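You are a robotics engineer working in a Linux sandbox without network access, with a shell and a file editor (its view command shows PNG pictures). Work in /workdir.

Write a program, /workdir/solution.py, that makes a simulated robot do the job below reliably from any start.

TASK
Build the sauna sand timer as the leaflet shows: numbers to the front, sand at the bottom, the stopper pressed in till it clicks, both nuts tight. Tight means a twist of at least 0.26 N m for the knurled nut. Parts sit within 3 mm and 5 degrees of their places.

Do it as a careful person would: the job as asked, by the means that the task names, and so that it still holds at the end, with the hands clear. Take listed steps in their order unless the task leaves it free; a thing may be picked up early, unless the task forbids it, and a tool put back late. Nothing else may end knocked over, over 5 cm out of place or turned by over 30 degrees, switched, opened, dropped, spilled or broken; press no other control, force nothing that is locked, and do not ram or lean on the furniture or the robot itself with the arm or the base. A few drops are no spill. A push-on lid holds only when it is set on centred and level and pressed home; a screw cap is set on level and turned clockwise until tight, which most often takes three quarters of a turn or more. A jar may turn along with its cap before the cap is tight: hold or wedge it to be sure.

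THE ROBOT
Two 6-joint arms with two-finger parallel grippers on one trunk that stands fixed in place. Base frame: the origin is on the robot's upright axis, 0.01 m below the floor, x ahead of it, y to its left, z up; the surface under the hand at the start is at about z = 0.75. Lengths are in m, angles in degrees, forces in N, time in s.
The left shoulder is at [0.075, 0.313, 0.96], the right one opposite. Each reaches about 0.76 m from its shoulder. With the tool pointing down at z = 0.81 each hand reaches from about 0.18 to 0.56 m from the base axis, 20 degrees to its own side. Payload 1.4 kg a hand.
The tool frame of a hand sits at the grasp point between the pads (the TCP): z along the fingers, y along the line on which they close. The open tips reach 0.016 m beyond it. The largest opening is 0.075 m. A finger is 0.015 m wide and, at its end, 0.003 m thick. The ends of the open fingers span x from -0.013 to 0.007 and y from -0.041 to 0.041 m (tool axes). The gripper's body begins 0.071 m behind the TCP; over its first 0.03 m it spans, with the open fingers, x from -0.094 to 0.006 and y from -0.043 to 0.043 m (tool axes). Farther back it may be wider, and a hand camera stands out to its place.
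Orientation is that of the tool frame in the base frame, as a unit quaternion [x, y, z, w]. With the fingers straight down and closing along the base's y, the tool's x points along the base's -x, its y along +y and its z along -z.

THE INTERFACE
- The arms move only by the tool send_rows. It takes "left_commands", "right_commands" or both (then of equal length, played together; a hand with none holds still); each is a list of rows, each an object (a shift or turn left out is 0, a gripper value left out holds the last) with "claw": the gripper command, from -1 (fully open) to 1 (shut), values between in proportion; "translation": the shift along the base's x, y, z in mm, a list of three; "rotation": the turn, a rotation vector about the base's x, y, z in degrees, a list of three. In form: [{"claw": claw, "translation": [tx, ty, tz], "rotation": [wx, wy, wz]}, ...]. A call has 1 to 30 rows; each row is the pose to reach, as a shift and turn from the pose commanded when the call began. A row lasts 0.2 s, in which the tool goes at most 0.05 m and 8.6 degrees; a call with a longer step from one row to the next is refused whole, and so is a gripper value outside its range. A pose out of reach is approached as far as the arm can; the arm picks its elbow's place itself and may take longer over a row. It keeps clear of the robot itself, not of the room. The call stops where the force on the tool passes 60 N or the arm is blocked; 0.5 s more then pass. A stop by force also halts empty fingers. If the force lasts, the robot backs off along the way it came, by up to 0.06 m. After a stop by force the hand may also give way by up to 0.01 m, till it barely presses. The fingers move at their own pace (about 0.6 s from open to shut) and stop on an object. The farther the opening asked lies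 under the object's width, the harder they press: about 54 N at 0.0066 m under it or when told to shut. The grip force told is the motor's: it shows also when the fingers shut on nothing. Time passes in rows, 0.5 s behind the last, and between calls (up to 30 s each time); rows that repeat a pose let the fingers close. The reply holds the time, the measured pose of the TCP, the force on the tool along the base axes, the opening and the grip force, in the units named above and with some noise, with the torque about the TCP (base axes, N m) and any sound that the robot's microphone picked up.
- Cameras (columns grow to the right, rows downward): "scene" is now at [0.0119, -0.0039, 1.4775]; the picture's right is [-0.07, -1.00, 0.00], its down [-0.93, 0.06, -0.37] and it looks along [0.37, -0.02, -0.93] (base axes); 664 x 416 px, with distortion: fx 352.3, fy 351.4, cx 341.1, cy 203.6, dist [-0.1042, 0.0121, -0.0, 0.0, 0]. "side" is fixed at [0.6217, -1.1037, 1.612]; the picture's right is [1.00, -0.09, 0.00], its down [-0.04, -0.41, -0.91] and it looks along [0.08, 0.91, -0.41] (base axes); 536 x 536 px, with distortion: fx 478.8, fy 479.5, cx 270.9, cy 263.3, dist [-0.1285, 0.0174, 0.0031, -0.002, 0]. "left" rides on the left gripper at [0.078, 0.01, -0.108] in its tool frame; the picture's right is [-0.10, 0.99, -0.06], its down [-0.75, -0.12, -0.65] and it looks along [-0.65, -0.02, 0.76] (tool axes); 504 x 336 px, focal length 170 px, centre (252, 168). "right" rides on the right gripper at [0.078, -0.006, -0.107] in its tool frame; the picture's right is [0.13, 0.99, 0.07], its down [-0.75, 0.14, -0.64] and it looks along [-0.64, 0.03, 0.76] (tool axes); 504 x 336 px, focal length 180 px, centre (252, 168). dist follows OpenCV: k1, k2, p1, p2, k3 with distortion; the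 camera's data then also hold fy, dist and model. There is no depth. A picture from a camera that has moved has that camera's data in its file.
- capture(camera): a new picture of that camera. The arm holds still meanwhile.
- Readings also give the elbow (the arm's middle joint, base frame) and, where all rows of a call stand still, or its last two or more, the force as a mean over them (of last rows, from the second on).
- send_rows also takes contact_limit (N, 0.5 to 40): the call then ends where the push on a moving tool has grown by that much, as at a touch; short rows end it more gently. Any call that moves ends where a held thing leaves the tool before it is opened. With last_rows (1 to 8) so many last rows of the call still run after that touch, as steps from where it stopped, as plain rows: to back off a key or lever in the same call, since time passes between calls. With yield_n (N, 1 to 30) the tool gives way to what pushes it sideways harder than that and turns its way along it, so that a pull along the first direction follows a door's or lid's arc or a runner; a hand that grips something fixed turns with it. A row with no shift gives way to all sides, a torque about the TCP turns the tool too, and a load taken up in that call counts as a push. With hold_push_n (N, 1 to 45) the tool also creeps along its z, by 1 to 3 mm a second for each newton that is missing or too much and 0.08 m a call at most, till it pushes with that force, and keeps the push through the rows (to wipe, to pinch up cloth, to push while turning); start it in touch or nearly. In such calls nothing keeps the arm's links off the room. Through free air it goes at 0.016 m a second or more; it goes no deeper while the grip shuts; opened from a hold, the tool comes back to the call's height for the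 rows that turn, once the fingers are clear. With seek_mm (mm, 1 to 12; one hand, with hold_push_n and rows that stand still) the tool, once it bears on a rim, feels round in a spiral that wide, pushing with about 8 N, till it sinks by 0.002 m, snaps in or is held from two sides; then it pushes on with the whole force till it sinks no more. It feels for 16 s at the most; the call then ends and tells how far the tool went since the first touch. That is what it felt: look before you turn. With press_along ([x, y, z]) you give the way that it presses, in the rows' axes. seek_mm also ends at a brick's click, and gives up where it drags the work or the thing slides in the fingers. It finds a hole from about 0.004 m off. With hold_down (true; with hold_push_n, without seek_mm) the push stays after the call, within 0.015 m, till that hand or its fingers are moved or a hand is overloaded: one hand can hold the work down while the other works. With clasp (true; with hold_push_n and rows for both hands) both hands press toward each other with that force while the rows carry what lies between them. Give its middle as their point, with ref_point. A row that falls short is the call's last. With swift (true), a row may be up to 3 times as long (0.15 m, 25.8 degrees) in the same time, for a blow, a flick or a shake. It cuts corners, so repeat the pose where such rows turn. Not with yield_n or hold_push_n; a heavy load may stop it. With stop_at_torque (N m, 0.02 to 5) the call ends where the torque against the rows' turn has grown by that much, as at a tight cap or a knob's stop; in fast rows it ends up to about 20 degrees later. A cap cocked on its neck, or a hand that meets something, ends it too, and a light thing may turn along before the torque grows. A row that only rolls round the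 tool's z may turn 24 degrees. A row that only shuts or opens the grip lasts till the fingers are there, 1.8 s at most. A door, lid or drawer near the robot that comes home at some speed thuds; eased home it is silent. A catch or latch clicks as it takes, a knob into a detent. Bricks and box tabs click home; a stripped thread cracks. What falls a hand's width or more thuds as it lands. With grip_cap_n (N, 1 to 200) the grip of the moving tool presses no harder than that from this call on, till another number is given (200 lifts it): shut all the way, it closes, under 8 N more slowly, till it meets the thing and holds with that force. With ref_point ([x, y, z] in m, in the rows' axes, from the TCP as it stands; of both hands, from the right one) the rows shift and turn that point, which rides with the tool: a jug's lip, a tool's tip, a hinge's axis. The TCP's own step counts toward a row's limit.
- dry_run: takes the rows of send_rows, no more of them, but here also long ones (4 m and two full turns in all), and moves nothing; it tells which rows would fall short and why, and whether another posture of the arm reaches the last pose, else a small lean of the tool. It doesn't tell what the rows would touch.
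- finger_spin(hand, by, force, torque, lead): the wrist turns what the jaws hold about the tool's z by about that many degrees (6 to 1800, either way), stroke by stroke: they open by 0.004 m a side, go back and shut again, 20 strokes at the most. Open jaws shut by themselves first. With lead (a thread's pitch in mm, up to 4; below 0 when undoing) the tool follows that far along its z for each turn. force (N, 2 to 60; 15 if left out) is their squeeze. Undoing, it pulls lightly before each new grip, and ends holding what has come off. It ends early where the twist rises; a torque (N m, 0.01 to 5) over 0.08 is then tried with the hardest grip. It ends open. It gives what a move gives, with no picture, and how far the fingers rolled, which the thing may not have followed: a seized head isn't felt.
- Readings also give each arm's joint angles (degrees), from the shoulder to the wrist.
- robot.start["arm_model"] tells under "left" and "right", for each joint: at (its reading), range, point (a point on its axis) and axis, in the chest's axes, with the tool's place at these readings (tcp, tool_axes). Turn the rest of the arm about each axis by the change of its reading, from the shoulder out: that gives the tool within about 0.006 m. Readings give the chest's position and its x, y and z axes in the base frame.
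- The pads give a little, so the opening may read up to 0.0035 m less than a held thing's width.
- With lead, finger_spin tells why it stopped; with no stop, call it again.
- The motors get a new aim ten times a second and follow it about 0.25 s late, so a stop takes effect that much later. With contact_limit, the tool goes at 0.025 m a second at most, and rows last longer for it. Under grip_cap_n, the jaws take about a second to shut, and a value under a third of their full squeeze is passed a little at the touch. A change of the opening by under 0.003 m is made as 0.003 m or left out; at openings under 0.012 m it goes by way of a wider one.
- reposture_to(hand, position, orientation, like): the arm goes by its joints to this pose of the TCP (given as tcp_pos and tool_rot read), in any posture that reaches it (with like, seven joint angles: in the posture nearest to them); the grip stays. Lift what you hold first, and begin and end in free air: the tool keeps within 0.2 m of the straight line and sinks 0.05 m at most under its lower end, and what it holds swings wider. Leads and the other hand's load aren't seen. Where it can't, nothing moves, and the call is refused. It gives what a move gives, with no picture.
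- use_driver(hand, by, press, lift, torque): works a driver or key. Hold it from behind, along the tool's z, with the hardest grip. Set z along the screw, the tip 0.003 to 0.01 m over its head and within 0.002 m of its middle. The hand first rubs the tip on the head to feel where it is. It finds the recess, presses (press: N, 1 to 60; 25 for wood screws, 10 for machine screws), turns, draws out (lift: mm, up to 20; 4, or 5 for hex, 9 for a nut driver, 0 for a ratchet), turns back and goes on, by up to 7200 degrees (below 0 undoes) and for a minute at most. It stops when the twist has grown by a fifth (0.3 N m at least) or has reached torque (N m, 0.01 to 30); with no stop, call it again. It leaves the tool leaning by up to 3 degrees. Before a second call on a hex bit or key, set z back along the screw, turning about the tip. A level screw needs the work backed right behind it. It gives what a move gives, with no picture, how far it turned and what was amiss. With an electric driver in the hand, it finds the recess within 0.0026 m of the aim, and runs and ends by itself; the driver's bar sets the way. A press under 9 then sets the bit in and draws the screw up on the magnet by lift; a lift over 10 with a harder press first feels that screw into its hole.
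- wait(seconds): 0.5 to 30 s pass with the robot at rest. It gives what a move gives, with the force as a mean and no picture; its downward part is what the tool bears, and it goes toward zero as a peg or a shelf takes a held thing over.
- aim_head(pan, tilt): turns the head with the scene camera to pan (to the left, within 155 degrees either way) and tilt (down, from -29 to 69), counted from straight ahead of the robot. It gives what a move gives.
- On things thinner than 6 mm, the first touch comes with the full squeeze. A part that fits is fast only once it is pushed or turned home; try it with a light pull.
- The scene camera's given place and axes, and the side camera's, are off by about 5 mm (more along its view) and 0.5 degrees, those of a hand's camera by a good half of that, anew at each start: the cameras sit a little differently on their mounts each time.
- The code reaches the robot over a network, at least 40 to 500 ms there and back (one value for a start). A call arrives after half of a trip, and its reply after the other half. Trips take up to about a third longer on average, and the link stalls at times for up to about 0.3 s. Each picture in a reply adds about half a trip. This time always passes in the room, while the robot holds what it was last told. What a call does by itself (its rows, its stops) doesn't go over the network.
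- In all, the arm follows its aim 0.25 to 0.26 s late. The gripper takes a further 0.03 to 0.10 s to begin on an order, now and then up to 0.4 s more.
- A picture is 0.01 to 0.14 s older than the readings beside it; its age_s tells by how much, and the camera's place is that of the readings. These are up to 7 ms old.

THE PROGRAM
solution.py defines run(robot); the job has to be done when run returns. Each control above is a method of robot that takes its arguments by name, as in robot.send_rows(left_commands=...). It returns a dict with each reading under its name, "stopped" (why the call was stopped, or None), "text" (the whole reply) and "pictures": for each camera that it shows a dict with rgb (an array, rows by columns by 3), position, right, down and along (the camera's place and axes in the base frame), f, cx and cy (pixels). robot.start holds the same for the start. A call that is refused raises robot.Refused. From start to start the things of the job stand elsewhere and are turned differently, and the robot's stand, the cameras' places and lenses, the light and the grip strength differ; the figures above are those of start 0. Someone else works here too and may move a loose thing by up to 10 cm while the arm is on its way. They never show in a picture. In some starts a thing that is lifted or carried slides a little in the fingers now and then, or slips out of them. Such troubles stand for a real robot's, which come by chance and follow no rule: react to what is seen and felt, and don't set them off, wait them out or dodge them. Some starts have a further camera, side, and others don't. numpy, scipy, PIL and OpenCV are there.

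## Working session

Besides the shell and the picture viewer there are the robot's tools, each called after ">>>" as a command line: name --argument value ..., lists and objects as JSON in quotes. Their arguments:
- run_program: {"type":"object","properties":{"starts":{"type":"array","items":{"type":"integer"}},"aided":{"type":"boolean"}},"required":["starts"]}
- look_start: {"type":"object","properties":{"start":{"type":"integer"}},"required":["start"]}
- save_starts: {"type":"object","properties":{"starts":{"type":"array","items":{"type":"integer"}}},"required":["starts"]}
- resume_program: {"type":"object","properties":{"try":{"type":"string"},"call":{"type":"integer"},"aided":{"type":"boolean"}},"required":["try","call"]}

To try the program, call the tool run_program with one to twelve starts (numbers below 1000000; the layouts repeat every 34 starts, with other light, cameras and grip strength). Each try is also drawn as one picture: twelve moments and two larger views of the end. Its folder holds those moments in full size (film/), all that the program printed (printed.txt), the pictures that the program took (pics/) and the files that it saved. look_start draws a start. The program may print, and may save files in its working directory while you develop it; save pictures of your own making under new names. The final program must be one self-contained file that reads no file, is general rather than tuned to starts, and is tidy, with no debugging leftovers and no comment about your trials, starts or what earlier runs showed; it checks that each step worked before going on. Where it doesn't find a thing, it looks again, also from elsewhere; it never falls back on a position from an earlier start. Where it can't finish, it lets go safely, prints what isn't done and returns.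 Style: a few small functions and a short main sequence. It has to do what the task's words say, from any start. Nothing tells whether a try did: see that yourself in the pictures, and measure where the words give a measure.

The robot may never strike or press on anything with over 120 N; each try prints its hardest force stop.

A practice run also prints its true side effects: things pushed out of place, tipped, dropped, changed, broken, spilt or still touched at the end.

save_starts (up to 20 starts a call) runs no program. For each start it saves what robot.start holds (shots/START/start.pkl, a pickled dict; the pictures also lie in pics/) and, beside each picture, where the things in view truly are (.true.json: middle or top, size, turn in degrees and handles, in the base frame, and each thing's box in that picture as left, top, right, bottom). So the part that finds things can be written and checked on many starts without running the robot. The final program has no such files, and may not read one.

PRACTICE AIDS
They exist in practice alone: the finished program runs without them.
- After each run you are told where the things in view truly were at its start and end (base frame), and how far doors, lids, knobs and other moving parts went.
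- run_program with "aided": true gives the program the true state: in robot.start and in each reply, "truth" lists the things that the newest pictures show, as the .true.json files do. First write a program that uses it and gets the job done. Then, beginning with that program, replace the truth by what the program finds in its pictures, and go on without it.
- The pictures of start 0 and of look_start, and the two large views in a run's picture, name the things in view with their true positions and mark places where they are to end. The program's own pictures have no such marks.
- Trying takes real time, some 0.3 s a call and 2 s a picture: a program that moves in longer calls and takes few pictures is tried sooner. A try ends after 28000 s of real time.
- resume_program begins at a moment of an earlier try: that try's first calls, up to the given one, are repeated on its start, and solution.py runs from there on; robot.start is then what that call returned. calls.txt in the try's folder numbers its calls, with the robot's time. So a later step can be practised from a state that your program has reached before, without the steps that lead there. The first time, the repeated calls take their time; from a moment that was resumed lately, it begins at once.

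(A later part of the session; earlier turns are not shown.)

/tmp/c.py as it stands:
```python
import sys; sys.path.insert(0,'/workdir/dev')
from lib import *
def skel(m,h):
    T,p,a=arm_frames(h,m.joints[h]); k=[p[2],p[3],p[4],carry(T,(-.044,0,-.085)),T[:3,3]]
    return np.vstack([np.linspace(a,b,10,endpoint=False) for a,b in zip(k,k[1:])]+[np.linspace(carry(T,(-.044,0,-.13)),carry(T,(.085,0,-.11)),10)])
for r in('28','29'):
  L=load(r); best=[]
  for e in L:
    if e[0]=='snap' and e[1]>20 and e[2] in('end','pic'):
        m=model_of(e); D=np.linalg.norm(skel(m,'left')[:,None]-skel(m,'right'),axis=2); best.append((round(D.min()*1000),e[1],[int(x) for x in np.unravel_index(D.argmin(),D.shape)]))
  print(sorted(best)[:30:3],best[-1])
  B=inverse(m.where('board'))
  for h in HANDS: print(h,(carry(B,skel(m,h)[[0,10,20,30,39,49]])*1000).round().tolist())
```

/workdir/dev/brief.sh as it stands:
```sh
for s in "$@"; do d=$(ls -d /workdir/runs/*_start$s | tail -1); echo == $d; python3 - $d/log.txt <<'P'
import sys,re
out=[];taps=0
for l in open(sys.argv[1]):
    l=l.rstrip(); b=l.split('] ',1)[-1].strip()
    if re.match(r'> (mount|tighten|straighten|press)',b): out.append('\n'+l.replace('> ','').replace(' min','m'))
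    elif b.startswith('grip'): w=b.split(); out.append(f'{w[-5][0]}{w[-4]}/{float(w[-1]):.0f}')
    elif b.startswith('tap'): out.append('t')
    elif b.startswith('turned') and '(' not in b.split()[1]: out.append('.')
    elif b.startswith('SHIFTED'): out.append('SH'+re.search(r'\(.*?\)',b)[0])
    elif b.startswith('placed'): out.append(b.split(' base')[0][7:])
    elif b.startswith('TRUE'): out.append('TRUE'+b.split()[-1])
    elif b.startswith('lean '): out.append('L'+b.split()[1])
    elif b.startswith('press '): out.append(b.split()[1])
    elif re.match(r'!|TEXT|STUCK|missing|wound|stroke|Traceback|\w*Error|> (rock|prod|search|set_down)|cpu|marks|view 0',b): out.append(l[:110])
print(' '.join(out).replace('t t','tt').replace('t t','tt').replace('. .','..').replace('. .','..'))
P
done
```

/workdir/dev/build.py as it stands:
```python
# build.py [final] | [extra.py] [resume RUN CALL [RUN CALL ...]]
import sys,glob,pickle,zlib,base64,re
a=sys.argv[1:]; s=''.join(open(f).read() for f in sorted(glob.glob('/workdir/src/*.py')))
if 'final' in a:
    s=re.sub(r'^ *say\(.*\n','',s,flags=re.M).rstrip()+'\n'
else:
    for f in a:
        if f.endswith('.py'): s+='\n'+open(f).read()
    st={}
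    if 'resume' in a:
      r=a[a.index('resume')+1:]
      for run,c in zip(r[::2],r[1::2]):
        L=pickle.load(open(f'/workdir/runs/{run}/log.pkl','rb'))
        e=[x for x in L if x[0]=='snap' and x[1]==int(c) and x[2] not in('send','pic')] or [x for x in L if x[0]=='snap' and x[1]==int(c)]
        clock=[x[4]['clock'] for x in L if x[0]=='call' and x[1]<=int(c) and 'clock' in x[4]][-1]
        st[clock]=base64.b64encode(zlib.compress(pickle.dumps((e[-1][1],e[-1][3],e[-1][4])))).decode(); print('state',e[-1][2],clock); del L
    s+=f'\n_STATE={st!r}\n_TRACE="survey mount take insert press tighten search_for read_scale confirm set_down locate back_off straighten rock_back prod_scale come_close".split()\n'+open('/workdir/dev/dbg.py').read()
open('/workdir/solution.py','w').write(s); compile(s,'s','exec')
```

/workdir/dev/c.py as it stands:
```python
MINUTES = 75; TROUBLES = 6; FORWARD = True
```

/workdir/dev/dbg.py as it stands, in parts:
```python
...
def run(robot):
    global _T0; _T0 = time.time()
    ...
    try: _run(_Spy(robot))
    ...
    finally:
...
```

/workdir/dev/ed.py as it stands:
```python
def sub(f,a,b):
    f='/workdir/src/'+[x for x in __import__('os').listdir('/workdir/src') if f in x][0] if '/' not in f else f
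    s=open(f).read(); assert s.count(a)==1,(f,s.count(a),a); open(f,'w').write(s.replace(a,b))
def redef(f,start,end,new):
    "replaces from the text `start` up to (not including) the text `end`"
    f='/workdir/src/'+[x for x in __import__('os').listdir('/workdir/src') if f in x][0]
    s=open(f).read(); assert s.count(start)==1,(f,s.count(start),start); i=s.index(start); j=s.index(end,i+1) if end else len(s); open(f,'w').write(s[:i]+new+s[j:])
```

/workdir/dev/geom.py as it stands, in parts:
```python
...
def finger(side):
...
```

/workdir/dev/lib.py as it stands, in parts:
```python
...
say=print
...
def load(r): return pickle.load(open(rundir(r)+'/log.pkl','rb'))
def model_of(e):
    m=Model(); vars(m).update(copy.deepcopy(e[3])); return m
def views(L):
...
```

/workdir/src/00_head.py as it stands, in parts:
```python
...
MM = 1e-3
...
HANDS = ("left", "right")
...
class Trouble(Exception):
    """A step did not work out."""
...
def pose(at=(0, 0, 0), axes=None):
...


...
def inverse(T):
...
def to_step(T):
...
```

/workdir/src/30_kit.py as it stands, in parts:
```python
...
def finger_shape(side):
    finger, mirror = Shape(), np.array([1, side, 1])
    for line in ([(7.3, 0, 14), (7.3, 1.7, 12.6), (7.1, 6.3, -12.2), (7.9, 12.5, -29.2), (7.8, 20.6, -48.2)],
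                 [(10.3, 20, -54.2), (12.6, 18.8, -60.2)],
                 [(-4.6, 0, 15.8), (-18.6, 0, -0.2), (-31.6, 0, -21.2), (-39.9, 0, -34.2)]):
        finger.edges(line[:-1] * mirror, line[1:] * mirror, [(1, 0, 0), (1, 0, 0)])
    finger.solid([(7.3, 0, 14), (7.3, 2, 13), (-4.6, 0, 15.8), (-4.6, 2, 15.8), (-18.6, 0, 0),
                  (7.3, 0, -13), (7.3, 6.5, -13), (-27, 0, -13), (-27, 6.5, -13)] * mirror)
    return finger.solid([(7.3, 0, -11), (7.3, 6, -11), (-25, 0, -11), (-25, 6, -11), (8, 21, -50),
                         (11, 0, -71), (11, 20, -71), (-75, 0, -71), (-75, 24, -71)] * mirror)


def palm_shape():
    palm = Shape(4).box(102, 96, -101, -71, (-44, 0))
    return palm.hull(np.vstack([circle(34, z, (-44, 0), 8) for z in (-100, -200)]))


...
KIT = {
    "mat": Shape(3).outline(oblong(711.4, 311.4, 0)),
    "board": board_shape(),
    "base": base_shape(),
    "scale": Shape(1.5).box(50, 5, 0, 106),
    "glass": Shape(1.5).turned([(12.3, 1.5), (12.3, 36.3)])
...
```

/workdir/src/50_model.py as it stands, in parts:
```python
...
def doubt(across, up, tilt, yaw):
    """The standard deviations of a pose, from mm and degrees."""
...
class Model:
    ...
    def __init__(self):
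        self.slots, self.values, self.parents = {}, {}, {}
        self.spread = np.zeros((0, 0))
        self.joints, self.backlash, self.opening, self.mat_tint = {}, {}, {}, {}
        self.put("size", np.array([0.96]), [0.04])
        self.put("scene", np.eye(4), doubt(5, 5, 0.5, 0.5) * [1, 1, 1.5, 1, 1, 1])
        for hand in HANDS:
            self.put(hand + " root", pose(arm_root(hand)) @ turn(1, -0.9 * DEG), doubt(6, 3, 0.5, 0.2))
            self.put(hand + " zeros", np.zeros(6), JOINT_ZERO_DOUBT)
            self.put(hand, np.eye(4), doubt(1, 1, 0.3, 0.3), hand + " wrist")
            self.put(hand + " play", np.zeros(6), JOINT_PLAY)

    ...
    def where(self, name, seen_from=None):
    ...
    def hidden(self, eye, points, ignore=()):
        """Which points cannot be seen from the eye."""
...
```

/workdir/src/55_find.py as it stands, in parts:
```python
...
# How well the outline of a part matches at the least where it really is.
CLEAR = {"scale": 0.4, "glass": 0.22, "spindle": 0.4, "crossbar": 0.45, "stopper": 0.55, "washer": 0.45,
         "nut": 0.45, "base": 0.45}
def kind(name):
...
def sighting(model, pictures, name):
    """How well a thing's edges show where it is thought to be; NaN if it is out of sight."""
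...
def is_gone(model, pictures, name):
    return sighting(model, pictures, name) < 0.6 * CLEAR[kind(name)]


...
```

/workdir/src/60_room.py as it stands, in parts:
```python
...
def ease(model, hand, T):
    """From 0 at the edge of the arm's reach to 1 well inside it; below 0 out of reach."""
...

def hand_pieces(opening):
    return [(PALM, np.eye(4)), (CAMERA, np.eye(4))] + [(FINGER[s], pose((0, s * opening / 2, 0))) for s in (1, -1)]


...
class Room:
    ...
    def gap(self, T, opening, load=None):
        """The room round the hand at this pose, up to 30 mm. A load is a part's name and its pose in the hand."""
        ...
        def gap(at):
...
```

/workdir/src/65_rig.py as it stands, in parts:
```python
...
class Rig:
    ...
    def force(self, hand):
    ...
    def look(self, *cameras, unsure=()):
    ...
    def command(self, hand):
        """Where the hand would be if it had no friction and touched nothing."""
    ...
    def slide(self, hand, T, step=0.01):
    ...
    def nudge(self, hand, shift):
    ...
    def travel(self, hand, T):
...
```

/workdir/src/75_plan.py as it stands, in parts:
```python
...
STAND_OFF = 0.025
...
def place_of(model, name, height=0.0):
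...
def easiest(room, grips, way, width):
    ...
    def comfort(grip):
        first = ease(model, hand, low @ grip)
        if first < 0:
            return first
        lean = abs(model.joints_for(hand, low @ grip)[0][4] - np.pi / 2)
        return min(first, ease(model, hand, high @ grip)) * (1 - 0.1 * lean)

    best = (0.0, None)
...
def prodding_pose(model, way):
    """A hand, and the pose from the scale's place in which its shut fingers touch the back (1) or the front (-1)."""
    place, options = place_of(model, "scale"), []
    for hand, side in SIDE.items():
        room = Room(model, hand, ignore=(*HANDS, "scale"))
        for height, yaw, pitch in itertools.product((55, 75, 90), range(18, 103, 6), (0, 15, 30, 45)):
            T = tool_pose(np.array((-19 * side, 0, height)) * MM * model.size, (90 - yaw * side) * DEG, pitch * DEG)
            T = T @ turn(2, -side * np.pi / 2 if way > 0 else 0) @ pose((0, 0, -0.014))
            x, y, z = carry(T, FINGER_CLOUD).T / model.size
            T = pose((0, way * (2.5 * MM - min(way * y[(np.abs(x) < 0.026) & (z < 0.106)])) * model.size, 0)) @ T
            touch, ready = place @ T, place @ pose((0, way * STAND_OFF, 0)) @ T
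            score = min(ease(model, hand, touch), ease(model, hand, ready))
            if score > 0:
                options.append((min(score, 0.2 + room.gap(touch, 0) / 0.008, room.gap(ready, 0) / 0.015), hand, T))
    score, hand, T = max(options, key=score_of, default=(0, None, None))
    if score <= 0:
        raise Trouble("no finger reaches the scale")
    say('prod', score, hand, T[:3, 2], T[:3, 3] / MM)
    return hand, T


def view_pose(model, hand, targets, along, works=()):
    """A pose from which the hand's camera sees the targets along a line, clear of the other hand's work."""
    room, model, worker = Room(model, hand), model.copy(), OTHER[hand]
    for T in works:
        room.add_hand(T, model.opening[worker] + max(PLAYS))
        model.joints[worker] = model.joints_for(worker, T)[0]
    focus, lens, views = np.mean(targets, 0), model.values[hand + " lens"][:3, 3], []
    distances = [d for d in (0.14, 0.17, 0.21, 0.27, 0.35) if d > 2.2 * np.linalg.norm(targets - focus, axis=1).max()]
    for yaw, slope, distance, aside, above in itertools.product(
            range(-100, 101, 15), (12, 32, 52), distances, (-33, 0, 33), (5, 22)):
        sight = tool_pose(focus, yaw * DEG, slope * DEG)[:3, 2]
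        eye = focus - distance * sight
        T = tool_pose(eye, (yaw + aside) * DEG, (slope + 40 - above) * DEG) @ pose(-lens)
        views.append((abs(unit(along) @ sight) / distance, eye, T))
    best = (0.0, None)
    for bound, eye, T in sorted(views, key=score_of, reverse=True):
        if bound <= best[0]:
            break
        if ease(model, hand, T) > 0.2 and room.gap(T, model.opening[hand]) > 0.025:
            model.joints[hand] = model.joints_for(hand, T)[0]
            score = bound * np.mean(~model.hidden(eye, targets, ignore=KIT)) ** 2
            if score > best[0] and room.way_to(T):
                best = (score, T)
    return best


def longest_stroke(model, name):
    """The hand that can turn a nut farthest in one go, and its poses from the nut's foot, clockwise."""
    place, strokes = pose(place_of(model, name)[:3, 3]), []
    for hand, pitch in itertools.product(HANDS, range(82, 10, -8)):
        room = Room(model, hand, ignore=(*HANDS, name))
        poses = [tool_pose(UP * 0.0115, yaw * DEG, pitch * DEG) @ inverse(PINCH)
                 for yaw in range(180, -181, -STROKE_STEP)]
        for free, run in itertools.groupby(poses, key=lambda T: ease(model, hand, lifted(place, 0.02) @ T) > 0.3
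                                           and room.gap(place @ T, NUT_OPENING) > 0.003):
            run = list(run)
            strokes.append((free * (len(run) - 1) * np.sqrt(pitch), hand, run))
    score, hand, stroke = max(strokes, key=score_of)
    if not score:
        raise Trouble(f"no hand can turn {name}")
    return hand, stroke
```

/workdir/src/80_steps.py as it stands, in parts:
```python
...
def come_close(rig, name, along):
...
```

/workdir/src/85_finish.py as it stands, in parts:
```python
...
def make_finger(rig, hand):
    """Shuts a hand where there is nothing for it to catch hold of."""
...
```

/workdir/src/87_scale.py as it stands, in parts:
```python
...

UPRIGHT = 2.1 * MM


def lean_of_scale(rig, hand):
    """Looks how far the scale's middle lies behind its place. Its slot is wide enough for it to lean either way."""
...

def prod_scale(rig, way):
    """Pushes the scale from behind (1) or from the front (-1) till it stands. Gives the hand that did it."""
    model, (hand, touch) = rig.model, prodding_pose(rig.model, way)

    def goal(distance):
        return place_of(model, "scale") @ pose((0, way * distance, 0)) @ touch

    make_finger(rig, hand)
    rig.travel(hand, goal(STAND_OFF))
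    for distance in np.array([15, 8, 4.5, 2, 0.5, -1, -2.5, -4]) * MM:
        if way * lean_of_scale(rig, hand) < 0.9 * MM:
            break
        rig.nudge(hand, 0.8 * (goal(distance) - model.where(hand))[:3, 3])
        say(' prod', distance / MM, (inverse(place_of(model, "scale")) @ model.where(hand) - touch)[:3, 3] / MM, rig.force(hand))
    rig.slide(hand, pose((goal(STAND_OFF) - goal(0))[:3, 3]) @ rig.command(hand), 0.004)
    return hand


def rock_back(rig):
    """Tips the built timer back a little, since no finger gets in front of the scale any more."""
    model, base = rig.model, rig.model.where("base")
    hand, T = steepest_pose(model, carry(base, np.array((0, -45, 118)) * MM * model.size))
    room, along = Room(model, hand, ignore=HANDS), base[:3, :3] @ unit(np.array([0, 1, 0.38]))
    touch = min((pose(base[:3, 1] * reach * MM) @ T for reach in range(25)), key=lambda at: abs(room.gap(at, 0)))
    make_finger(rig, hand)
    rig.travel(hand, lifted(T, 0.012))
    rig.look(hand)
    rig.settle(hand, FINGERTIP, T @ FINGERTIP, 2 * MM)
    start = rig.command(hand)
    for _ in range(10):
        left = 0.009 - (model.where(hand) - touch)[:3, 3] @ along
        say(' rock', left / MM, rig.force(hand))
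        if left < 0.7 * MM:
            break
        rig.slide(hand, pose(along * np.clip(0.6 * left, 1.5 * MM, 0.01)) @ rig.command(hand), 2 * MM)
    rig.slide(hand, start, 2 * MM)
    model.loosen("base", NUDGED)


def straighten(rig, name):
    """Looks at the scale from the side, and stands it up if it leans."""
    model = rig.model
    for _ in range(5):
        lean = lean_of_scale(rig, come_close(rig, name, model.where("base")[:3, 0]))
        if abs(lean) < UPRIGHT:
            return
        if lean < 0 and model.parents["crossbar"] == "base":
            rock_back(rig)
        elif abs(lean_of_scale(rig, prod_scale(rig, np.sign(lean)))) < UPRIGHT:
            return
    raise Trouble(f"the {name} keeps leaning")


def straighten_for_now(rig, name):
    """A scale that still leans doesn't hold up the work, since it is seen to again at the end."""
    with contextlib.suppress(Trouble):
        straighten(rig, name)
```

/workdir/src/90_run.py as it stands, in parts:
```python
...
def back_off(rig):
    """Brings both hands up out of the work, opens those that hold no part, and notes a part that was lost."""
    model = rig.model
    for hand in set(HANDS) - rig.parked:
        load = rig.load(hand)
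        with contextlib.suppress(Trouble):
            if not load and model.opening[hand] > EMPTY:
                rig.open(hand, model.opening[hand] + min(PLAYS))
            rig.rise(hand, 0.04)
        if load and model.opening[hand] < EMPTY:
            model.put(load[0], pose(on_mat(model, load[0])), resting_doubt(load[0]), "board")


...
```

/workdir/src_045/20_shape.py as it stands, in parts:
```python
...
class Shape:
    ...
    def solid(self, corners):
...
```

```bash
cd /workdir/dev; export OMP_NUM_THREADS=1 OPENBLAS_NUM_THREADS=1; cat t_plan.py; cp -r ../src ../src_054; cat > /tmp/e.py <<'EOF'
from ed import *
sub('find','return sighting(model, pictures, name) < 0.6 * CLEAR[kind(name)]','return sighting(model, pictures, name) < min(0.6 * CLEAR[kind(name)], 0.24)')
sub('find','"stopper": 0.55, "washer"','"stopper": 0.5, "washer"')
redef('kit','    finger.solid([(7.3, 0, 14)','def palm_shape','''    # The tip, the shank and the heel, each by its corners' x, thickness and z.
    for piece in ([(7.3, 2.7, 15.6), (-4.6, 2.7, 15.8), (-18.6, 0, 0), (7.3, 6.5, -13), (-27, 6.5, -13)],
                  [(7.3, 6, -11), (-25, 6, -11), (8, 21, -50), (11, 20, -71), (-75, 24, -71)],
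                  [(-45, 14, -38), (-98, 22, -62), (-98, 22, -74), (-45, 24, -74)]):
        finger.solid(np.vstack([piece * mirror, piece * np.array([1, 0, 1])]))
    return finger


''')
sub('model','''        self.joints, self.backlash, self.opening, self.mat_tint = {}, {}, {}, {}
''','''        self.joints, self.backlash, self.opening, self.mat_tint = {}, {}, {}, {}
        self.mishaps = {hand: [] for hand in HANDS}
''')
sub('room','''def hand_pieces(''','''def trust(model, hand, T):
    """1 for a pose unlike those at which things went wrong, and about half as much for each that it is like."""
    steps = [to_step(inverse(bad) @ T) / doubt(40, 40, 20, 20) for bad in model.mishaps[hand]]
    return np.prod([1 - 0.5 * np.exp(-0.5 * step @ step) for step in steps])


def hand_pieces(''')
sub('plan','''        return min(first, ease(model, hand, high @ grip)) * (1 - 0.1 * lean)
''','''        return min(first, ease(model, hand, high @ grip)) * (1 - 0.1 * lean) * trust(model, hand, low @ grip)
''')
sub('plan','''                options.append((min(score, 0.2 + room.gap(touch, 0) / 0.008, room.gap(ready, 0) / 0.015), hand, T))
''','''                score = min(score, 0.2 + room.gap(touch, 0) / 0.008, room.gap(ready, 0) / 0.015)
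                options.append((score * trust(model, hand, touch), hand, T))
''')
sub('plan','''            score = bound * np.mean(~model.hidden(eye, targets, ignore=KIT)) ** 2
''','''            score = bound * np.mean(~model.hidden(eye, targets, ignore=KIT)) ** 2 * trust(model, hand, T)
''')
sub('plan','''            strokes.append((free * (len(run) - 1) * np.sqrt(pitch), hand, run))
''','''            strokes.append((free * (len(run) - 1) * np.sqrt(pitch) * trust(model, hand, place @ run[0]), hand, run))
''')
sub('run','''        load = rig.load(hand)
        with contextlib''','''        load = rig.load(hand)
        model.mishaps[hand].append(model.where(hand))
        with contextlib''')
redef('scale','def prod_scale','def rock_back','''def prod_scale(rig, way):
    """Pushes the scale from behind (1) or from the front (-1), bit by bit, till it stands."""
    model, (hand, touch) = rig.model, prodding_pose(rig.model, way)

    def goal(distance):
        return place_of(model, "scale") @ pose((0, way * distance, 0)) @ touch

    make_finger(rig, hand)
    rig.travel(hand, goal(STAND_OFF))
    rig.look(hand, unsure=["scale"])
    for distance in np.array([15, 9, 6, *np.arange(4, -4.1, -1)]) * MM:
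        rig.nudge(hand, 0.8 * (goal(distance) - model.where(hand))[:3, 3])
        say(' prod', distance / MM, (inverse(place_of(model, "scale")) @ model.where(hand) - touch)[:3, 3] / MM, rig.force(hand))
        if distance < 5 * MM and way * lean_of_scale(rig, hand) < 0.9 * MM:
            break
    rig.slide(hand, pose((goal(STAND_OFF) - goal(0))[:3, 3]) @ rig.command(hand), 0.004)


''')
redef('scale','def straighten(rig','def straighten_for_now','''def straighten(rig, name):
    """Looks at the scale from the side, and stands it up if it leans."""
    model = rig.model
    for upright in np.linspace(1.7, 2.4, 8) * MM:
        lean = lean_of_scale(rig, come_close(rig, name, model.where("base")[:3, 0]))
        if abs(lean) < upright:
            return
        if lean < 0 and model.parents["crossbar"] == "base":
            rock_back(rig)
        else:
            prod_scale(rig, np.sign(lean))
    raise Trouble(f"the {name} keeps leaning")


''')
sub('scale','UPRIGHT = 2.1 * MM\n\n\n','')
EOF
PYTHONPATH=. python /tmp/e.py; head -8 ../src/87_scale.py; sed -i 's/    m=Model(); vars(m).update/    m=Model(); vars(m).update/' lib.py
```

```text
from lib import *
import lib
def truth_model(i):
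    TT,k=layout(i); m=Model(); m.values['size'][0]=k
    for h in HANDS: m.read(h,PARKED[h],.075); m.put(h+' lens',pose((.078,0,-.108),np.array([[0,1,0],[-.76,0,-.65],[-.65,0,.76]]).T),doubt(1,1,1,1),h)
    m.put('board',TT['board'],doubt(1,1,1,1))
    for a in('spindle','washer','nut'):
        if (inverse(TT['board'])@TT[a+' 1'])[0,3]**2>(inverse(TT['board'])@TT[a+' 2'])[0,3]**2: TT[a+' 1'],TT[a+' 2']=TT[a+' 2'],TT[a+' 1']
    TT['crossbar'][2,3]=TT['board'][2,3]+.008*k
    for n in list(KIT)[2:]: m.put(n,inverse(TT['board'])@TT[n],doubt(1,1,1,1),'board')
    return m
def pit(T): return round(np.degrees(np.arcsin(-T[2,2])))
if __name__=='__main__':
  lib.say=lambda *a:0
  for i in map(int,sys.argv[1:]):
    m=truth_model(i); t0=time.time(); out=[]
    for n in list(PARTS)[:int(os.environ.get("N",99))]:
        s=n[:2]+':'
        try:
            for leg in range(4):
                g=choose_grip(m,n); s+=f'{g.hand[0]}{g.score*100:.0f}/{pit(g.pose)}'+('w' if n=='crossbar' and g.width<.03 else 'f' if g.width<.006 else '')
                m.put(n,inverse(g.pose),np.zeros(6),g.hand); m.opening[g.hand]=g.width
                if g.firm and best_spin(m,n,way_in(m,n))[0]>.05: break
                at=inverse(m.where('board'))@choose_stopover(m,n,np.eye(4)); m.put(n,at,np.zeros(6),'board'); s+=f'>{at[0,3]*1000:.0f},{heading(at)/DEG:.0f}>'
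        except Trouble as e: s+='FAIL'
        m.put(n,pose(np.array(PARTS[n].place)*MM*m.size),doubt(1,1,1,1),'base')
        if n=='stopper': h,T=steepest_pose(m,carry(m.where(n),UP*.023*m.size)); s+=f'[{h[0]}{pit(T)}]'
        if 'nut' in n: h,S=longest_stroke(m,n); s+=f'[{h[0]}{pit(S[0])},{len(S)*8}]'
        out.append(s)
    print(f'{i:2d}',' '.join(out),f'{time.time()-t0:.0f}s',flush=True)
# ---------------------------------------------------------------- keeping the scale upright

def lean_of_scale(rig, hand):
    """Looks how far the scale's middle lies behind its place. Its slot is wide enough for it to lean either way."""
    model, pictures, trials = rig.model, rig.look(hand, unsure=["scale"]), []
    place = inverse(model.where("base")) @ place_of(model, "scale")
    for lean in np.linspace(-6, 6, 7) * DEG:
        trial = model.copy()
```

```bash
cd /workdir/dev; export OMP_NUM_THREADS=1 OPENBLAS_NUM_THREADS=1; echo "def heading(T): return np.arctan2(T[1,0],T[0,0])" >> lib.py; (python t_plan.py $(seq 0 2 33) > /tmp/p0.txt 2>&1 &  python t_plan.py $(seq 1 2 33) > /tmp/p1.txt 2>&1; wait); sort -n /tmp/p0.txt /tmp/p1.txt | sed 's/sp://g;s/wa://g;s/nu://g'
```

```text
 0 sc:l39/66f gl:l96/50 l99/50 l99/50 cr:l59/50 st:l100/66[l74] l88/48 r92/54 l92/54[l74,168] r87/48[l50,144] 7s
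 1 sc:l28/50>-204,90>r81/26 gl:l90/42 r99/50 l96/42 cr:r39/65 st:r92/54[r58] r88/48 r95/60 r86/48[l34,128] r91/54[r50,128] 13s
 2 sc:l88/82 gl:l97/50 l100/50 l97/50 cr:l80/48 st:l99/66[l74] l100/66 l95/60 l99/66[l82,232] l100/66[l82,224] 7s
 3 sc:l20/50>-195,-100>l56/66 gl:l98/50 l99/50 l100/50 cr:l32/55 st:l92/60[l66] l86/48 r85/48 l92/60[l58,152] l92/54[l50,128] 13s
 4 sc:l28/58>-134,71>r80/18 gl:l96/50 r96/42 l99/50 cr:r61/55 st:r89/48[l58] r81/42 r92/54 l83/42[l42,144] r88/48[r42,120] 13s
 5 sc:l29/58>-131,83>r82/18 gl:l96/50 r96/42 l100/50 cr:r23/54>237,-40>r66/60 st:l89/54[l58] r81/42 r92/54 r78/42[l50,128] r90/54[r42,128] 41s
 6 sc:l28/58>-134,83>r80/18 gl:l90/42 r97/50 l96/42 cr:r9/72>50,180>l25/42 st:r88/48[r54] r87/48 r91/54 r82/42[l42,112] r87/48[r42,120] 29s
 7 sc:l29/58>-155,77>r82/18 gl:l91/42 r96/50 l96/42 cr:r22/42>235,140>r62/55 st:r88/48[r54] r81/48 r91/54 r82/42[l42,112] r87/48[r42,128] 35s
 8 sc:l38/74f gl:l96/50 l99/50 l99/50 cr:r77/48 st:r96/60[l70] r90/54 r100/66 l92/54[l74,168] r99/66[r66,144] 8s
 9 sc:l29/66>-142,66>r83/18 gl:l96/50 r93/34 l100/50 cr:r49/40 st:l88/48[l58] r56/42 r87/48 l88/48[l58,128] r82/42[l42,112] 10s
10 sc:l28/50>-234,92>r81/18 gl:l96/50 l94/42 l99/50 cr:r80/48 st:l96/60[l66] r88/48 r100/66 l92/54[l58,152] r96/60[r58,144] 11s
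11 sc:l28/58>-191,72>r81/18 gl:l96/50 r99/50 l99/50 cr:r89/60 st:r99/66[r66] r90/54 r100/66 r91/54[l66,160] r100/66[r74,160] 15s
12 sc:l29/50>-143,74>r83/18 gl:l96/50 r93/34 l100/50 cr:r15/52w>100,180>l76/42 st:l88/48[l58] r53/42 r88/48 l88/48[l42,152] r82/42[l42,112] 35s
13 sc:l84/66f gl:l95/50 l94/50 l95/50 cr:l80/48 st:l99/66[l74] l92/54 r92/54 l100/66[l82,224] r90/54[l82,176] 7s
14 sc:l29/58>-151,62>r84/18 gl:l90/42 r99/50 l96/50 cr:r65/60 st:r96/60[r62] r89/54 r95/60 r90/54[r42,128] r95/60[r58,128] 13s
15 sc:l84/66f gl:l96/50 l99/50 l100/50 cr:l62/50 st:l100/66[l74] l92/54 r94/60 l96/60[l82,232] r91/54[l74,160] 7s
16 sc:l28/50>-240,88>r81/18 gl:l96/50 r100/50 l99/50 cr:r94/72 st:r99/66[r74] r100/66 r100/66 r96/66[r74,160] r99/66[r82,224] 14s
17 sc:l27/50>-155,90>r78/18 gl:l92/42 r96/42 l97/50 cr:r51/48 st:r96/60[r62] r87/48 r99/66 r87/48[l34,128] r98/66[r50,160] 12s
18 sc:l28/50>-208,78>r81/18 gl:l96/50 r99/50 l99/50 cr:r77/48 st:l99/66[l66] r89/54 r100/66 l92/54[l74,152] r100/66[r66,160] 11s
19 sc:l28/66>-138,82>r80/18 gl:l97/50 l99/50 l99/50 cr:r62/60 st:l99/66[l74] l92/54 r91/54 l100/66[l82,224] l92/54[l66,152] 12s
20 sc:l71/58f gl:l96/50 l99/50 l99/50 cr:r84/54 st:r91/54[l74] r88/48 r100/66 l96/60[l82,224] r98/66[l58,152] 7s
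21 sc:l28/58>-210,86>r80/26 gl:l97/50 l99/50 l100/50 cr:r84/54 st:l96/60[l66] r88/48 r100/66 l96/60[l58,144] r98/66[r50,160] 12s
22 sc:l13/50>-240,90>r83/26 gl:l89/34 r93/42 l93/34 cr:r67/55 st:r91/54[r54] r84/42 r92/54 r82/42[l26,112] r90/54[r42,136] 10s
23 sc:l28/50>-235,105>r80/18 gl:r89/34 r99/50 r94/42 cr:r84/60 st:r96/60[r70] r93/60 r100/66 r94/60[r42,144] r99/66[r74,168] 14s
24 sc:l59/66f gl:l96/50 l99/50 l99/50 cr:r88/54 st:l100/66[l70] r92/54 r100/66 l92/54[l82,184] r100/66[r66,160] 7s
25 sc:l16/50>-143,-92>l45/58 gl:l98/50 l96/42 l99/50 cr:r42/55 st:l92/54[l58] l82/42 r91/54 l91/54[l34,144] r91/54[r50,120] 12s
26 sc:l84/66f gl:l96/50 l99/50 l99/50 cr:r83/48 st:l100/66[l74] l90/54 r99/66 l96/60[l82,224] r98/66[l66,152] 7s
27 sc:l29/50>-200,81>r82/18 gl:l96/50 l100/50 l99/50 cr:r59/50 st:l96/60[l66] l81/42 r86/48 l92/54[l66,152] r83/42[l42,136] 12s
28 sc:l62/42 gl:l96/50 r99/50 l100/50 cr:r81/54 st:l99/66[r70] r94/60 r100/66 r94/60[l66,160] r97/66[r82,176] 7s
29 sc:l59/50 gl:l96/50 l99/50 l99/50 cr:r68/42 st:r96/60[l66] r87/48 r100/66 l96/60[l66,152] r98/66[r58,144] 7s
30 sc:l84/66f gl:l95/50 l100/50 l96/50 cr:r59/50 st:l99/66[l74] l87/48 r89/54 l96/60[l82,224] r87/48[l66,152] 7s
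31 sc:l28/50>-241,102>r80/18 gl:l92/42 r100/50 l93/42 cr:r79/48 st:r100/66[r66] r93/60 r99/66 r92/54[r42,136] r100/66[r74,160] 14s
32 sc:l28/50>-152,101>r80/18 gl:l97/50 r97/42 l96/50 cr:r69/60 st:r92/54[r58] r88/48 r96/60 l86/48[l42,120] r95/60[r50,144] 13s
33 sc:l83/74f gl:l96/50 l99/50 l97/50 cr:r67/55 st:l100/66[l74] l85/48 r96/60 l96/60[l82,224] r91/54[l50,160] 7s
```

```bash
cd /workdir/dev; echo 'MINUTES = 45; TROUBLES = 5; SKIP = [7, 8, 9, 10, 11]' > f.py; echo 'MINUTES = 75; TROUBLES = 6' > c.py; python build.py f.py
```

```text
(no output)
```

>>> run_program --starts '[37,114,73,74,43,56]' --aided true

```text
start 37: the program ran to its end; ended at 1690 s after 690 calls; force stops 0; side effects: none; picture: runs/055_start37/film.png
truly, at the start (base frame, m): minute scale middle [0.596, 0.372, 0.811], turned 86.0 degrees; sand glass middle [0.591, 0.27, 0.815], turned 57.0 degrees; spindle middle [0.476, 0.381, 0.806], turned 88.0 degrees; spindle middle [0.443, 0.274, 0.806], turned 76.0 degrees; timer crossbar middle [0.566, -0.108, 0.774], turned -57.0 degrees; timer washer middle [0.483, -0.123, 0.769], turned 92.0 degrees; timer washer middle [0.479, -0.189, 0.769], turned 62.0 degrees; rubber stopper middle [0.456, -0.002, 0.77], turned -92.0 degrees; knurled nut middle [0.414, -0.134, 0.768], turned -28.0 degrees; knurled nut middle [0.397, -0.17, 0.768], turned 163.0 degrees
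truly, at the end (base frame, m): minute scale middle [0.542, 0.096, 0.816], turned -94.0 degrees; sand glass middle [0.524, 0.097, 0.821], turned 58.0 degrees; spindle middle [0.528, 0.149, 0.825], turned 52.0 degrees; spindle middle [0.521, 0.045, 0.825], turned 49.0 degrees; timer crossbar middle [0.525, 0.097, 0.877], turned -94.0 degrees; timer washer middle [0.483, -0.123, 0.769], turned 92.0 degrees; timer washer middle [0.479, -0.189, 0.769], turned 62.0 degrees; rubber stopper middle [0.525, 0.097, 0.887], turned -152.0 degrees; knurled nut middle [0.414, -0.134, 0.768], turned -28.0 degrees; knurled nut middle [0.397, -0.17, 0.768], turned 163.0 degrees
Scale: the scale doesn't go in.
Crossbar: stopped in row 9 (right hand): the held thing left the tool; the commanded pose is now the measured one.
Crossbar: the left hand is held back.
Crossbar: the left hand is held back.
The sand timer is built.

start 114: the program ran to its end; ended at 626 s after 264 calls; force stops 0; side effects: none; picture: runs/055_start114/film.png
truly, at the start (base frame, m): minute scale middle [0.554, 0.362, 0.811], turned 99.0 degrees; sand glass middle [0.571, 0.255, 0.816], turned 73.0 degrees; spindle middle [0.399, 0.344, 0.806], turned -130.0 degrees; spindle middle [0.438, 0.215, 0.806], turned -127.0 degrees; timer crossbar middle [0.634, -0.139, 0.772], turned 102.0 degrees; timer washer middle [0.552, -0.175, 0.768], turned 118.0 degrees; timer washer middle [0.565, -0.243, 0.768], turned 98.0 degrees; rubber stopper middle [0.516, -0.108, 0.769], turned -38.0 degrees; knurled nut middle [0.458, -0.16, 0.766], turned -44.0 degrees; knurled nut middle [0.469, -0.244, 0.766], turned -160.0 degrees
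truly, at the end (base frame, m): minute scale middle [0.461, 0.212, 0.772], turned -67.0 degrees; sand glass middle [0.571, 0.255, 0.816], turned 73.0 degrees; spindle middle [0.399, 0.344, 0.806], turned -130.0 degrees; spindle middle [0.492, 0.243, 0.767], turned -67.0 degrees; timer crossbar middle [0.634, -0.139, 0.772], turned 102.0 degrees; timer washer middle [0.552, -0.175, 0.768], turned 118.0 degrees; timer washer middle [0.565, -0.243, 0.768], turned 98.0 degrees; rubber stopper middle [0.516, -0.108, 0.769], turned -38.0 degrees; knurled nut middle [0.458, -0.16, 0.766], turned -44.0 degrees; knurled nut middle [0.469, -0.244, 0.766], turned -160.0 degrees; sand timer kit board middle [0.514, 0.057, 0.766], turned -81.0 degrees; timer base middle [0.546, 0.063, 0.829], turned -80.0 degrees; sauna pail kit board middle [0.509, 0.056, 0.49], turned -81.0 degrees; timer leaflet middle [0.847, 0.05, 0.878], turned -94.0 degrees
Scale: the scale doesn't go in.
Scale: the scale did not stay standing.
Scale: the scale is no longer there.
Scale: no hand can take the scale to its place.
Scale: no hand can take the scale to its place.
Scale: no hand can take the scale to its place.
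.get('TROUBLES', 2): raise RuntimeError('cap')
                                                                                                             ^^^^^^^^^^^^^^^^^^^^^^^^^
RuntimeError: cap

start 73: the program ran to its end; ended at 688 s after 333 calls; force stops 0; side effects: none; picture: runs/055_start73/film.png
truly, at the start (base frame, m): minute scale middle [0.58, 0.311, 0.815], turned 92.0 degrees; sand glass middle [0.583, 0.205, 0.82], turned -49.0 degrees; spindle middle [0.444, 0.297, 0.81], turned -104.0 degrees; spindle middle [0.462, 0.174, 0.81], turned -155.0 degrees; timer crossbar middle [0.607, -0.2, 0.775], turned 145.0 degrees; timer washer middle [0.51, -0.216, 0.772], turned 82.0 degrees; timer washer middle [0.512, -0.284, 0.772], turned -80.0 degrees; rubber stopper middle [0.461, -0.068, 0.773], turned -64.0 degrees; knurled nut middle [0.457, -0.214, 0.77], turned 128.0 degrees; knurled nut middle [0.46, -0.279, 0.77], turned 32.0 degrees; sand timer kit board middle [0.502, 0.018, 0.77], turned -88.0 degrees; timer base middle [0.534, 0.019, 0.833], turned -88.0 degrees
truly, at the end (base frame, m): minute scale middle [0.554, 0.019, 0.821], turned -87.0 degrees; sand glass middle [0.532, 0.018, 0.826], turned -49.0 degrees; spindle middle [0.53, 0.073, 0.83], turned -138.0 degrees; spindle middle [0.534, -0.036, 0.83], turned -175.0 degrees; timer crossbar middle [0.532, 0.019, 0.885], turned -88.0 degrees; timer washer middle [0.51, -0.216, 0.772], turned 82.0 degrees; timer washer middle [0.512, -0.284, 0.772], turned -80.0 degrees; rubber stopper middle [0.532, 0.019, 0.895], turned -63.0 degrees; knurled nut middle [0.457, -0.214, 0.77], turned 128.0 degrees; knurled nut middle [0.46, -0.279, 0.77], turned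 32.0 degrees
The sand timer is built.

start 74: the program ran to its end; ended at 1243 s after 681 calls; force stops 0; side effects: timer base is still touched; timer spindle0 is still touched; picture: runs/055_start74/film.png
truly, at the start (base frame, m): minute scale middle [0.544, 0.273, 0.807], turned 99.0 degrees; sand glass middle [0.584, 0.154, 0.814], turned 118.0 degrees; spindle middle [0.451, 0.231, 0.804], turned 66.0 degrees; spindle middle [0.479, 0.116, 0.804], turned 63.0 degrees; timer crossbar middle [0.645, -0.241, 0.772], turned 116.0 degrees; timer washer middle [0.572, -0.254, 0.767], turned 90.0 degrees; timer washer middle [0.585, -0.319, 0.767], turned 90.0 degrees; rubber stopper middle [0.513, -0.213, 0.768], turned -174.0 degrees; knurled nut middle [0.505, -0.261, 0.766], turned -86.0 degrees; knurled nut middle [0.523, -0.312, 0.766], turned -79.0 degrees
truly, at the end (base frame, m): minute scale middle [0.593, -0.026, 0.815], turned -80.0 degrees; sand glass middle [0.569, -0.03, 0.822], turned 115.0 degrees; spindle middle [0.546, 0.027, 0.83], turned 33.0 degrees; spindle middle [0.579, -0.082, 0.826], turned 44.0 degrees; timer crossbar middle [0.646, -0.242, 0.772], turned 116.0 degrees; timer washer middle [0.573, -0.255, 0.767], turned 90.0 degrees; timer washer middle [0.586, -0.321, 0.767], turned 90.0 degrees; rubber stopper middle [0.514, -0.214, 0.768], turned -174.0 degrees; knurled nut middle [0.506, -0.262, 0.766], turned -86.0 degrees; knurled nut middle [0.525, -0.313, 0.766], turned -79.0 degrees; timer base middle [0.572, -0.03, 0.829], turned -80.0 degrees; sand timer kit board middle [0.535, -0.036, 0.766], turned -80.0 degrees; timer leaflet middle [0.828, -0.019, 0.879], turned -82.0 degrees
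.get('TROUBLES', 2): raise RuntimeError('cap')
                                                                                                             ^^^^^^^^^^^^^^^^^^^^^^^^^
RuntimeError: cap

start 43: the program ran to its end; ended at 424 s after 151 calls; force stops 0; side effects: none; picture: runs/055_start43/film.png
truly, at the start (base frame, m): minute scale middle [0.556, 0.349, 0.812], turned 99.0 degrees; sand glass middle [0.572, 0.246, 0.816], turned -147.0 degrees; spindle middle [0.412, 0.338, 0.807], turned 20.0 degrees; spindle middle [0.443, 0.21, 0.807], turned -105.0 degrees; timer crossbar middle [0.649, -0.185, 0.774], turned -101.0 degrees; timer washer middle [0.552, -0.171, 0.769], turned -74.0 degrees; timer washer middle [0.563, -0.237, 0.769], turned -87.0 degrees; rubber stopper middle [0.507, -0.102, 0.77], turned 179.0 degrees; knurled nut middle [0.475, -0.154, 0.768], turned -72.0 degrees; knurled nut middle [0.473, -0.254, 0.768], turned -176.0 degrees
truly, at the end (base frame, m): minute scale middle [0.447, 0.204, 0.777], turned -39.0 degrees; sand glass middle [0.572, 0.246, 0.816], turned -147.0 degrees; spindle middle [0.412, 0.338, 0.807], turned 20.0 degrees; spindle middle [0.403, 0.166, 0.769], turned -40.0 degrees; timer crossbar middle [0.649, -0.185, 0.774], turned -101.0 degrees; timer washer middle [0.552, -0.171, 0.769], turned -74.0 degrees; timer washer middle [0.563, -0.237, 0.769], turned -87.0 degrees; rubber stopper middle [0.507, -0.102, 0.77], turned 179.0 degrees; knurled nut middle [0.475, -0.154, 0.768], turned -72.0 degrees; knurled nut middle [0.473, -0.254, 0.768], turned -176.0 degrees; sand timer kit board middle [0.517, 0.054, 0.768], turned -81.0 degrees; timer base middle [0.548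, 0.059, 0.829], turned -81.0 degrees
Scale: the scale did not stay standing.
Scale: the scale is no longer there.
Scale: the scale is no longer there.
Scale: the scale is no longer there.
Scale: the scale is no longer there.
Scale: the scale is no longer there.
.get('TROUBLES', 2): raise RuntimeError('cap')
                                                                                                             ^^^^^^^^^^^^^^^^^^^^^^^^^
RuntimeError: cap

start 56: the program ran to its end; ended at 338 s after 138 calls; force stops 0; side effects: timer scale is still touched; picture: runs/055_start56/film.png
truly, at the start (base frame, m): minute scale middle [0.669, 0.215, 0.807], turned 83.0 degrees; sand glass middle [0.656, 0.106, 0.812], turned 65.0 degrees; spindle middle [0.521, 0.244, 0.802], turned 66.0 degrees; spindle middle [0.51, 0.146, 0.802], turned -67.0 degrees; timer crossbar middle [0.595, -0.316, 0.767], turned 59.0 degrees; timer washer middle [0.517, -0.308, 0.762], turned 68.0 degrees; timer washer middle [0.509, -0.378, 0.762], turned -96.0 degrees; rubber stopper middle [0.479, -0.175, 0.764], turned -176.0 degrees; knurled nut middle [0.455, -0.287, 0.761], turned -112.0 degrees; knurled nut middle [0.436, -0.361, 0.761], turned -130.0 degrees
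truly, at the end (base frame, m): minute scale middle [0.469, 0.036, 0.772], turned -36.0 degrees; sand glass middle [0.656, 0.106, 0.812], turned 65.0 degrees; spindle middle [0.522, 0.244, 0.802], turned 66.0 degrees; spindle middle [0.489, 0.1, 0.765], turned -18.0 degrees; timer crossbar middle [0.595, -0.316, 0.767], turned 59.0 degrees; timer washer middle [0.517, -0.308, 0.762], turned 68.0 degrees; timer washer middle [0.509, -0.378, 0.762], turned -96.0 degrees; rubber stopper middle [0.479, -0.175, 0.764], turned -176.0 degrees; knurled nut middle [0.455, -0.287, 0.761], turned -112.0 degrees; knurled nut middle [0.436, -0.361, 0.761], turned -130.0 degrees; sand timer kit board middle [0.545, -0.072, 0.761], turned -97.0 degrees; timer base middle [0.577, -0.075, 0.825], turned -97.0 degrees; pale stave middle [0.467, 0.088, 0.538], turned -7.0 degrees; dark stave middle [0.473, 0.141, 0.538], turned -7.0 degrees; pale stave middle [0.479, 0.194, 0.538], turned -7.0 degrees; dowel cap middle [0.439, -0.026, 0.491], turned -97.0 degrees
Scale: the scale did not stay standing.
Scale: the left hand is held back.
Scale: the left hand is held back.
Scale: the left hand is held back.
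Scale: the left hand is held back.
Scale: the left hand is held back.
.get('TROUBLES', 2): raise RuntimeError('cap')
                                                                                                             ^^^^^^^^^^^^^^^^^^^^^^^^^
RuntimeError: cap
```

```bash
cd /workdir/dev; sh brief.sh 37 114 73 74 43 56 | cut -c1-600
```

```text
== /workdir/runs/055_start37

[16] mount scale 0.6m [23] marks 1.0 0.01 -0.1 l0.21/58 SH(0.1 3.4 0.2) [37] > set_down scale [59] marks 1.0 0.14 0.01 r0.77/10 SH(-1.7 -0.5 0.5) SH(10.3 0.2 5.3) tttttttttttttttttttttttttttttt [204] ! insert scale the scale doesn't go in [204] ! mount scale the scale doesn't go in 
[207] mount scale 13.3m [207] > set_down scale SH(0.9 -0.1 -5.6) [225] > search_for scale [240] marks 1.0 0.02 -0.07 l0.18/74 SH(-3.7 -0.2 9.9) [256] > set_down scale [276] marks -1.0 0.24 0.12 r0.45/18 t TRUE2 True (-0.1 19.7 8.1) (0.0 -1.4) 
[310] straighten scale 18.5m L-2.23 [314] > prod_scale L-2.44 TRUE1 L-1.15 L-1.16 TRUE0 L0.48 L-0.59 
[342] mount glass 19.5m l0.97/50 t True (0.2 -2.5 8.3) (0.4 -0.8) 
[382] mount spindle 1 21.0m l0.98/50 t [414] STUCK 105.87 (0.0 0.4 3.2) [419] STUCK 105.98 (1.0 0.6 5.0) TRUE5 True (56.0 -3.0 20.4) (-0.2 -0.3) 
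[433] mount spindle 2 23.5m l0.99/50 t True (-56.2 -2.5 20.2) (-0.1 0.1) 
[473] mount crossbar 25.0m r0.08/60 [490] TEXT ['stopped in row 9 (right hand): the held thing leftthe tool; the commanded pose is now the measur [490] ! take crossbar stopped in row 9 (right hand): the held thing leftthe tool; the commanded pose is now t [490] ! mount crossbar stopped in row 9 (right hand): the held thing leftthe tool; the commanded pose is now  
[491] mount crossbar 25.9m [494] > search_for crossbar l0.22/55 [520] ! take crossbar the left hand is held back [520] ! mount crossbar the left hand is held back 
[522] mount crossbar 27.6m [526] > search_for crossbar l0.12/55 [552] ! take crossbar the left hand is held back [552] ! mount crossbar the left hand is held back 
[554] mount crossbar 29.5m [558] > search_for crossbar r0.09/65 [583] > set_down crossbar r0.55/55 TRUE5 t True (-0.2 -2.8 120.2) (-0.1 -0.5) 
[634] mount stopper 33.0m l0.91/60 t True (0.2 -2.3 128.1) (0.1 0.2) 
[674] press stopper 4 8 [687] TEXT ['heard: snap'] 12 [690] cpu 194
== /workdir/runs/055_start114

[16] mount scale 0.5m [23] marks 1.0 0.02 -0.07 l0.27/58 SH(0.3 1.8 -0.1) [35] > set_down scale [55] marks 1.0 0.12 -0.0 r0.76/10 SH(-3.5 -0.2 -0.1) tttttttttttttttttttttttttttttt [180] ! insert scale the scale doesn't go in [180] ! mount scale the scale doesn't go in 
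[183] mount scale 10.3m [183] > set_down scale [196] ! set_down scale the scale did not stay standing [196] ! mount scale the scale did not stay standing 
[198] mount scale 11.1m [203] > search_for scale [211] missing spindle 1 0.13 [214] ! read_scale the scale is no longer there [214] ! mount scale the scale is no longer there 
[216] mount scale 12.3m [219] > search_for scale [227] missing spindle 1 0.16 [230] marks 1.0 0.17 0.31 [230] ! take scale no hand can take the scale to its place [230] ! mount scale no hand can take the scale to its place 
[232] mount scale 13.8m [235] > search_for scale [243] missing spindle 1 0.16 [247] marks 1.0 0.03 0.29 [247] ! take scale no hand can take the scale to its place [247] ! mount scale no hand can take the scale to its place 
[249] mount scale 15.2m [253] > search_for scale [261] missing spindle 1 0.16 [264] marks 1.0 0.06 0.21 [264] ! take scale no hand can take the scale to its place [264] ! mount scale no hand can take the scale to its place [264] Traceback (most recent call last): Traceback (most recent call last): RuntimeError: cap [264] cpu 158
== /workdir/runs/055_start73

[16] mount scale 0.6m [23] marks 1.0 0.03 -0.16 l0.23/58 [36] > set_down scale [59] marks -1.0 0.02 0.07 l0.64/50 tt TRUE1 True (-0.1 20.5 8.4) (-0.1 0.7) 
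[101] straighten scale 4.5m L0.72 
[104] mount glass 4.6m l0.98/50 TRUE0 t True (0.2 -3.9 9.4) (0.0 0.2) 
[141] mount spindle 1 6.3m r0.96/42 t [175] STUCK 109.91 (-1.0 -0.4 4.8) [180] STUCK 109.49 (-0.5 0.0 5.6) True (56.4 -2.6 20.5) (-0.1 -0.2) 
[195] mount spindle 2 9.3m l0.99/50 t True (-56.0 -2.5 20.4) (-0.1 -0.0) 
[236] mount crossbar 11.3m r0.5/45 t True (-0.6 -2.5 120.0) (0.1 0.0) 
[278] mount stopper 12.9m r0.89/48 t True (-0.7 -2.8 128.0) (-0.6 0.7) 
[314] press stopper 4 8 12 [329] TEXT ['heard: snap'] 16 [333] cpu 55
== /workdir/runs/055_start74

[16] mount scale 0.6m [23] marks 1.0 0.02 0.01 l0.29/74 [37] > set_down scale [57] marks -1.0 0.01 0.13 r0.74/26 t TRUE2 True (0.6 20.2 8.2) (-0.3 1.3) 
[95] straighten scale 4.1m L1.68 
[98] mount glass 4.2m l0.93/42 t True (-0.5 -3.5 8.6) (0.4 -0.1) 
[138] mount spindle 1 6.1m r0.96/42 t [173] STUCK 106.53 (0.2 -0.5 3.4) [178] STUCK 105.13 (2.5 -0.4 2.4) [182] STUCK 104.47 (1.7 -0.1 3.0) TRUE6 True (55.9 -2.5 19.8) (-0.2 0.3) 
[196] mount spindle 2 9.5m l0.96/50 TRUE6 t [232] STUCK 13.61 (-3.2 3.7 8.7) [238] STUCK 14.31 (-2.5 2.6 6.9) [240] STUCK 15.9 (1.5 -1.3 2.3) [245] STUCK 17.41 (-1.1 1.0 0.5) [250] STUCK 17.4 (-0.3 -0.9 0.9) [255] STUCK 15.62 (1.7 -1.0 2.6) [261] STUCK 14.43 (-2.9 1.3 3.9) [266] STUCK 15.01 (0.4 -0.2 2.8) t [276] STUCK 13.52 (-4.1 2.3 9.1) [282] STUCK 14.3 (-2.6 2.4 5.5) [285] STUCK 15.21 (2.0 -0.3 3.5) [290] STUCK 17.21 (0.3 0.5 1.2) [295] STUCK 15.91 (0.9 -0.7 1.2) [298] STUCK 15.7 (2.1 -0.7 2.1) [304] STUCK 14.52 (-2.2 2.1 5.1) [306] STUCK 15.81 (0.6 -1.0 2.1) t [316] STUCK 13.52 (-2.5 2.9 
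== /workdir/runs/055_start43

[16] mount scale 0.5m SH(-0.2 -0.1 -0.1) [23] marks 1.0 0.02 -0.06 l0.29/66 [35] > set_down scale [47] ! set_down scale the scale did not stay standing [47] ! mount scale the scale did not stay standing 
[49] mount scale 1.8m [53] > search_for scale [61] missing spindle 1 0.14 [65] ! read_scale the scale is no longer there [65] ! mount scale the scale is no longer there 
[67] mount scale 2.9m [71] > search_for scale [83] missing spindle 1 0.04 [88] ! read_scale the scale is no longer there [88] ! mount scale the scale is no longer there 
[90] mount scale 4.2m [94] > search_for scale [106] missing spindle 1 0.05 [110] ! read_scale the scale is no longer there [110] ! mount scale the scale is no longer there 
[112] mount scale 5.5m [116] > search_for scale [126] missing spindle 1 0.06 [130] ! read_scale the scale is no longer there [130] ! mount scale the scale is no longer there 
[132] mount scale 6.7m [135] > search_for scale [147] missing spindle 1 0.06 [151] ! read_scale the scale is no longer there [151] ! mount scale the scale is no longer there [151] Traceback (most recent call last): Traceback (most recent call last): RuntimeError: cap [151] cpu 136
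== /workdir/runs/055_start56

[16] mount scale 0.5m [23] marks 1.0 0.02 0.0 l0.16/50 SH(-5.9 0.0 10.5) [36] > set_down scale [48] ! set_down scale the scale did not stay standing [48] ! mount scale the scale did not stay standing 
[50] mount scale 1.9m [54] > search_for scale [64] missing spindle 1 -0.07 [68] marks 1.0 0.03 0.01 l0.01/-0 [80] > set_down scale [91] ! set_down scale the left hand is held back [91] ! mount scale the left hand is held back 
[92] mount scale 4.9m [92] > set_down scale [102] ! set_down scale the left hand is held back [102] ! mount scale the left hand is held back 
[103] mount scale 6.0m [103] > set_down scale [114] ! set_down scale the left hand is held back [114] ! mount scale the left hand is held back 
[115] mount scale 7.3m [115] > set_down scale [126] ! set_down scale the left hand is held back [126] ! mount scale the left hand is held back 
[127] mount scale 8.6m [127] > set_down scale SH(-0.2 0.1 -4.1) [138] ! set_down scale the left hand is held back [138] ! mount scale the left hand is held back [138] Traceback (most recent call last): Traceback (most recent call last): RuntimeError: cap [138] cpu 86
```

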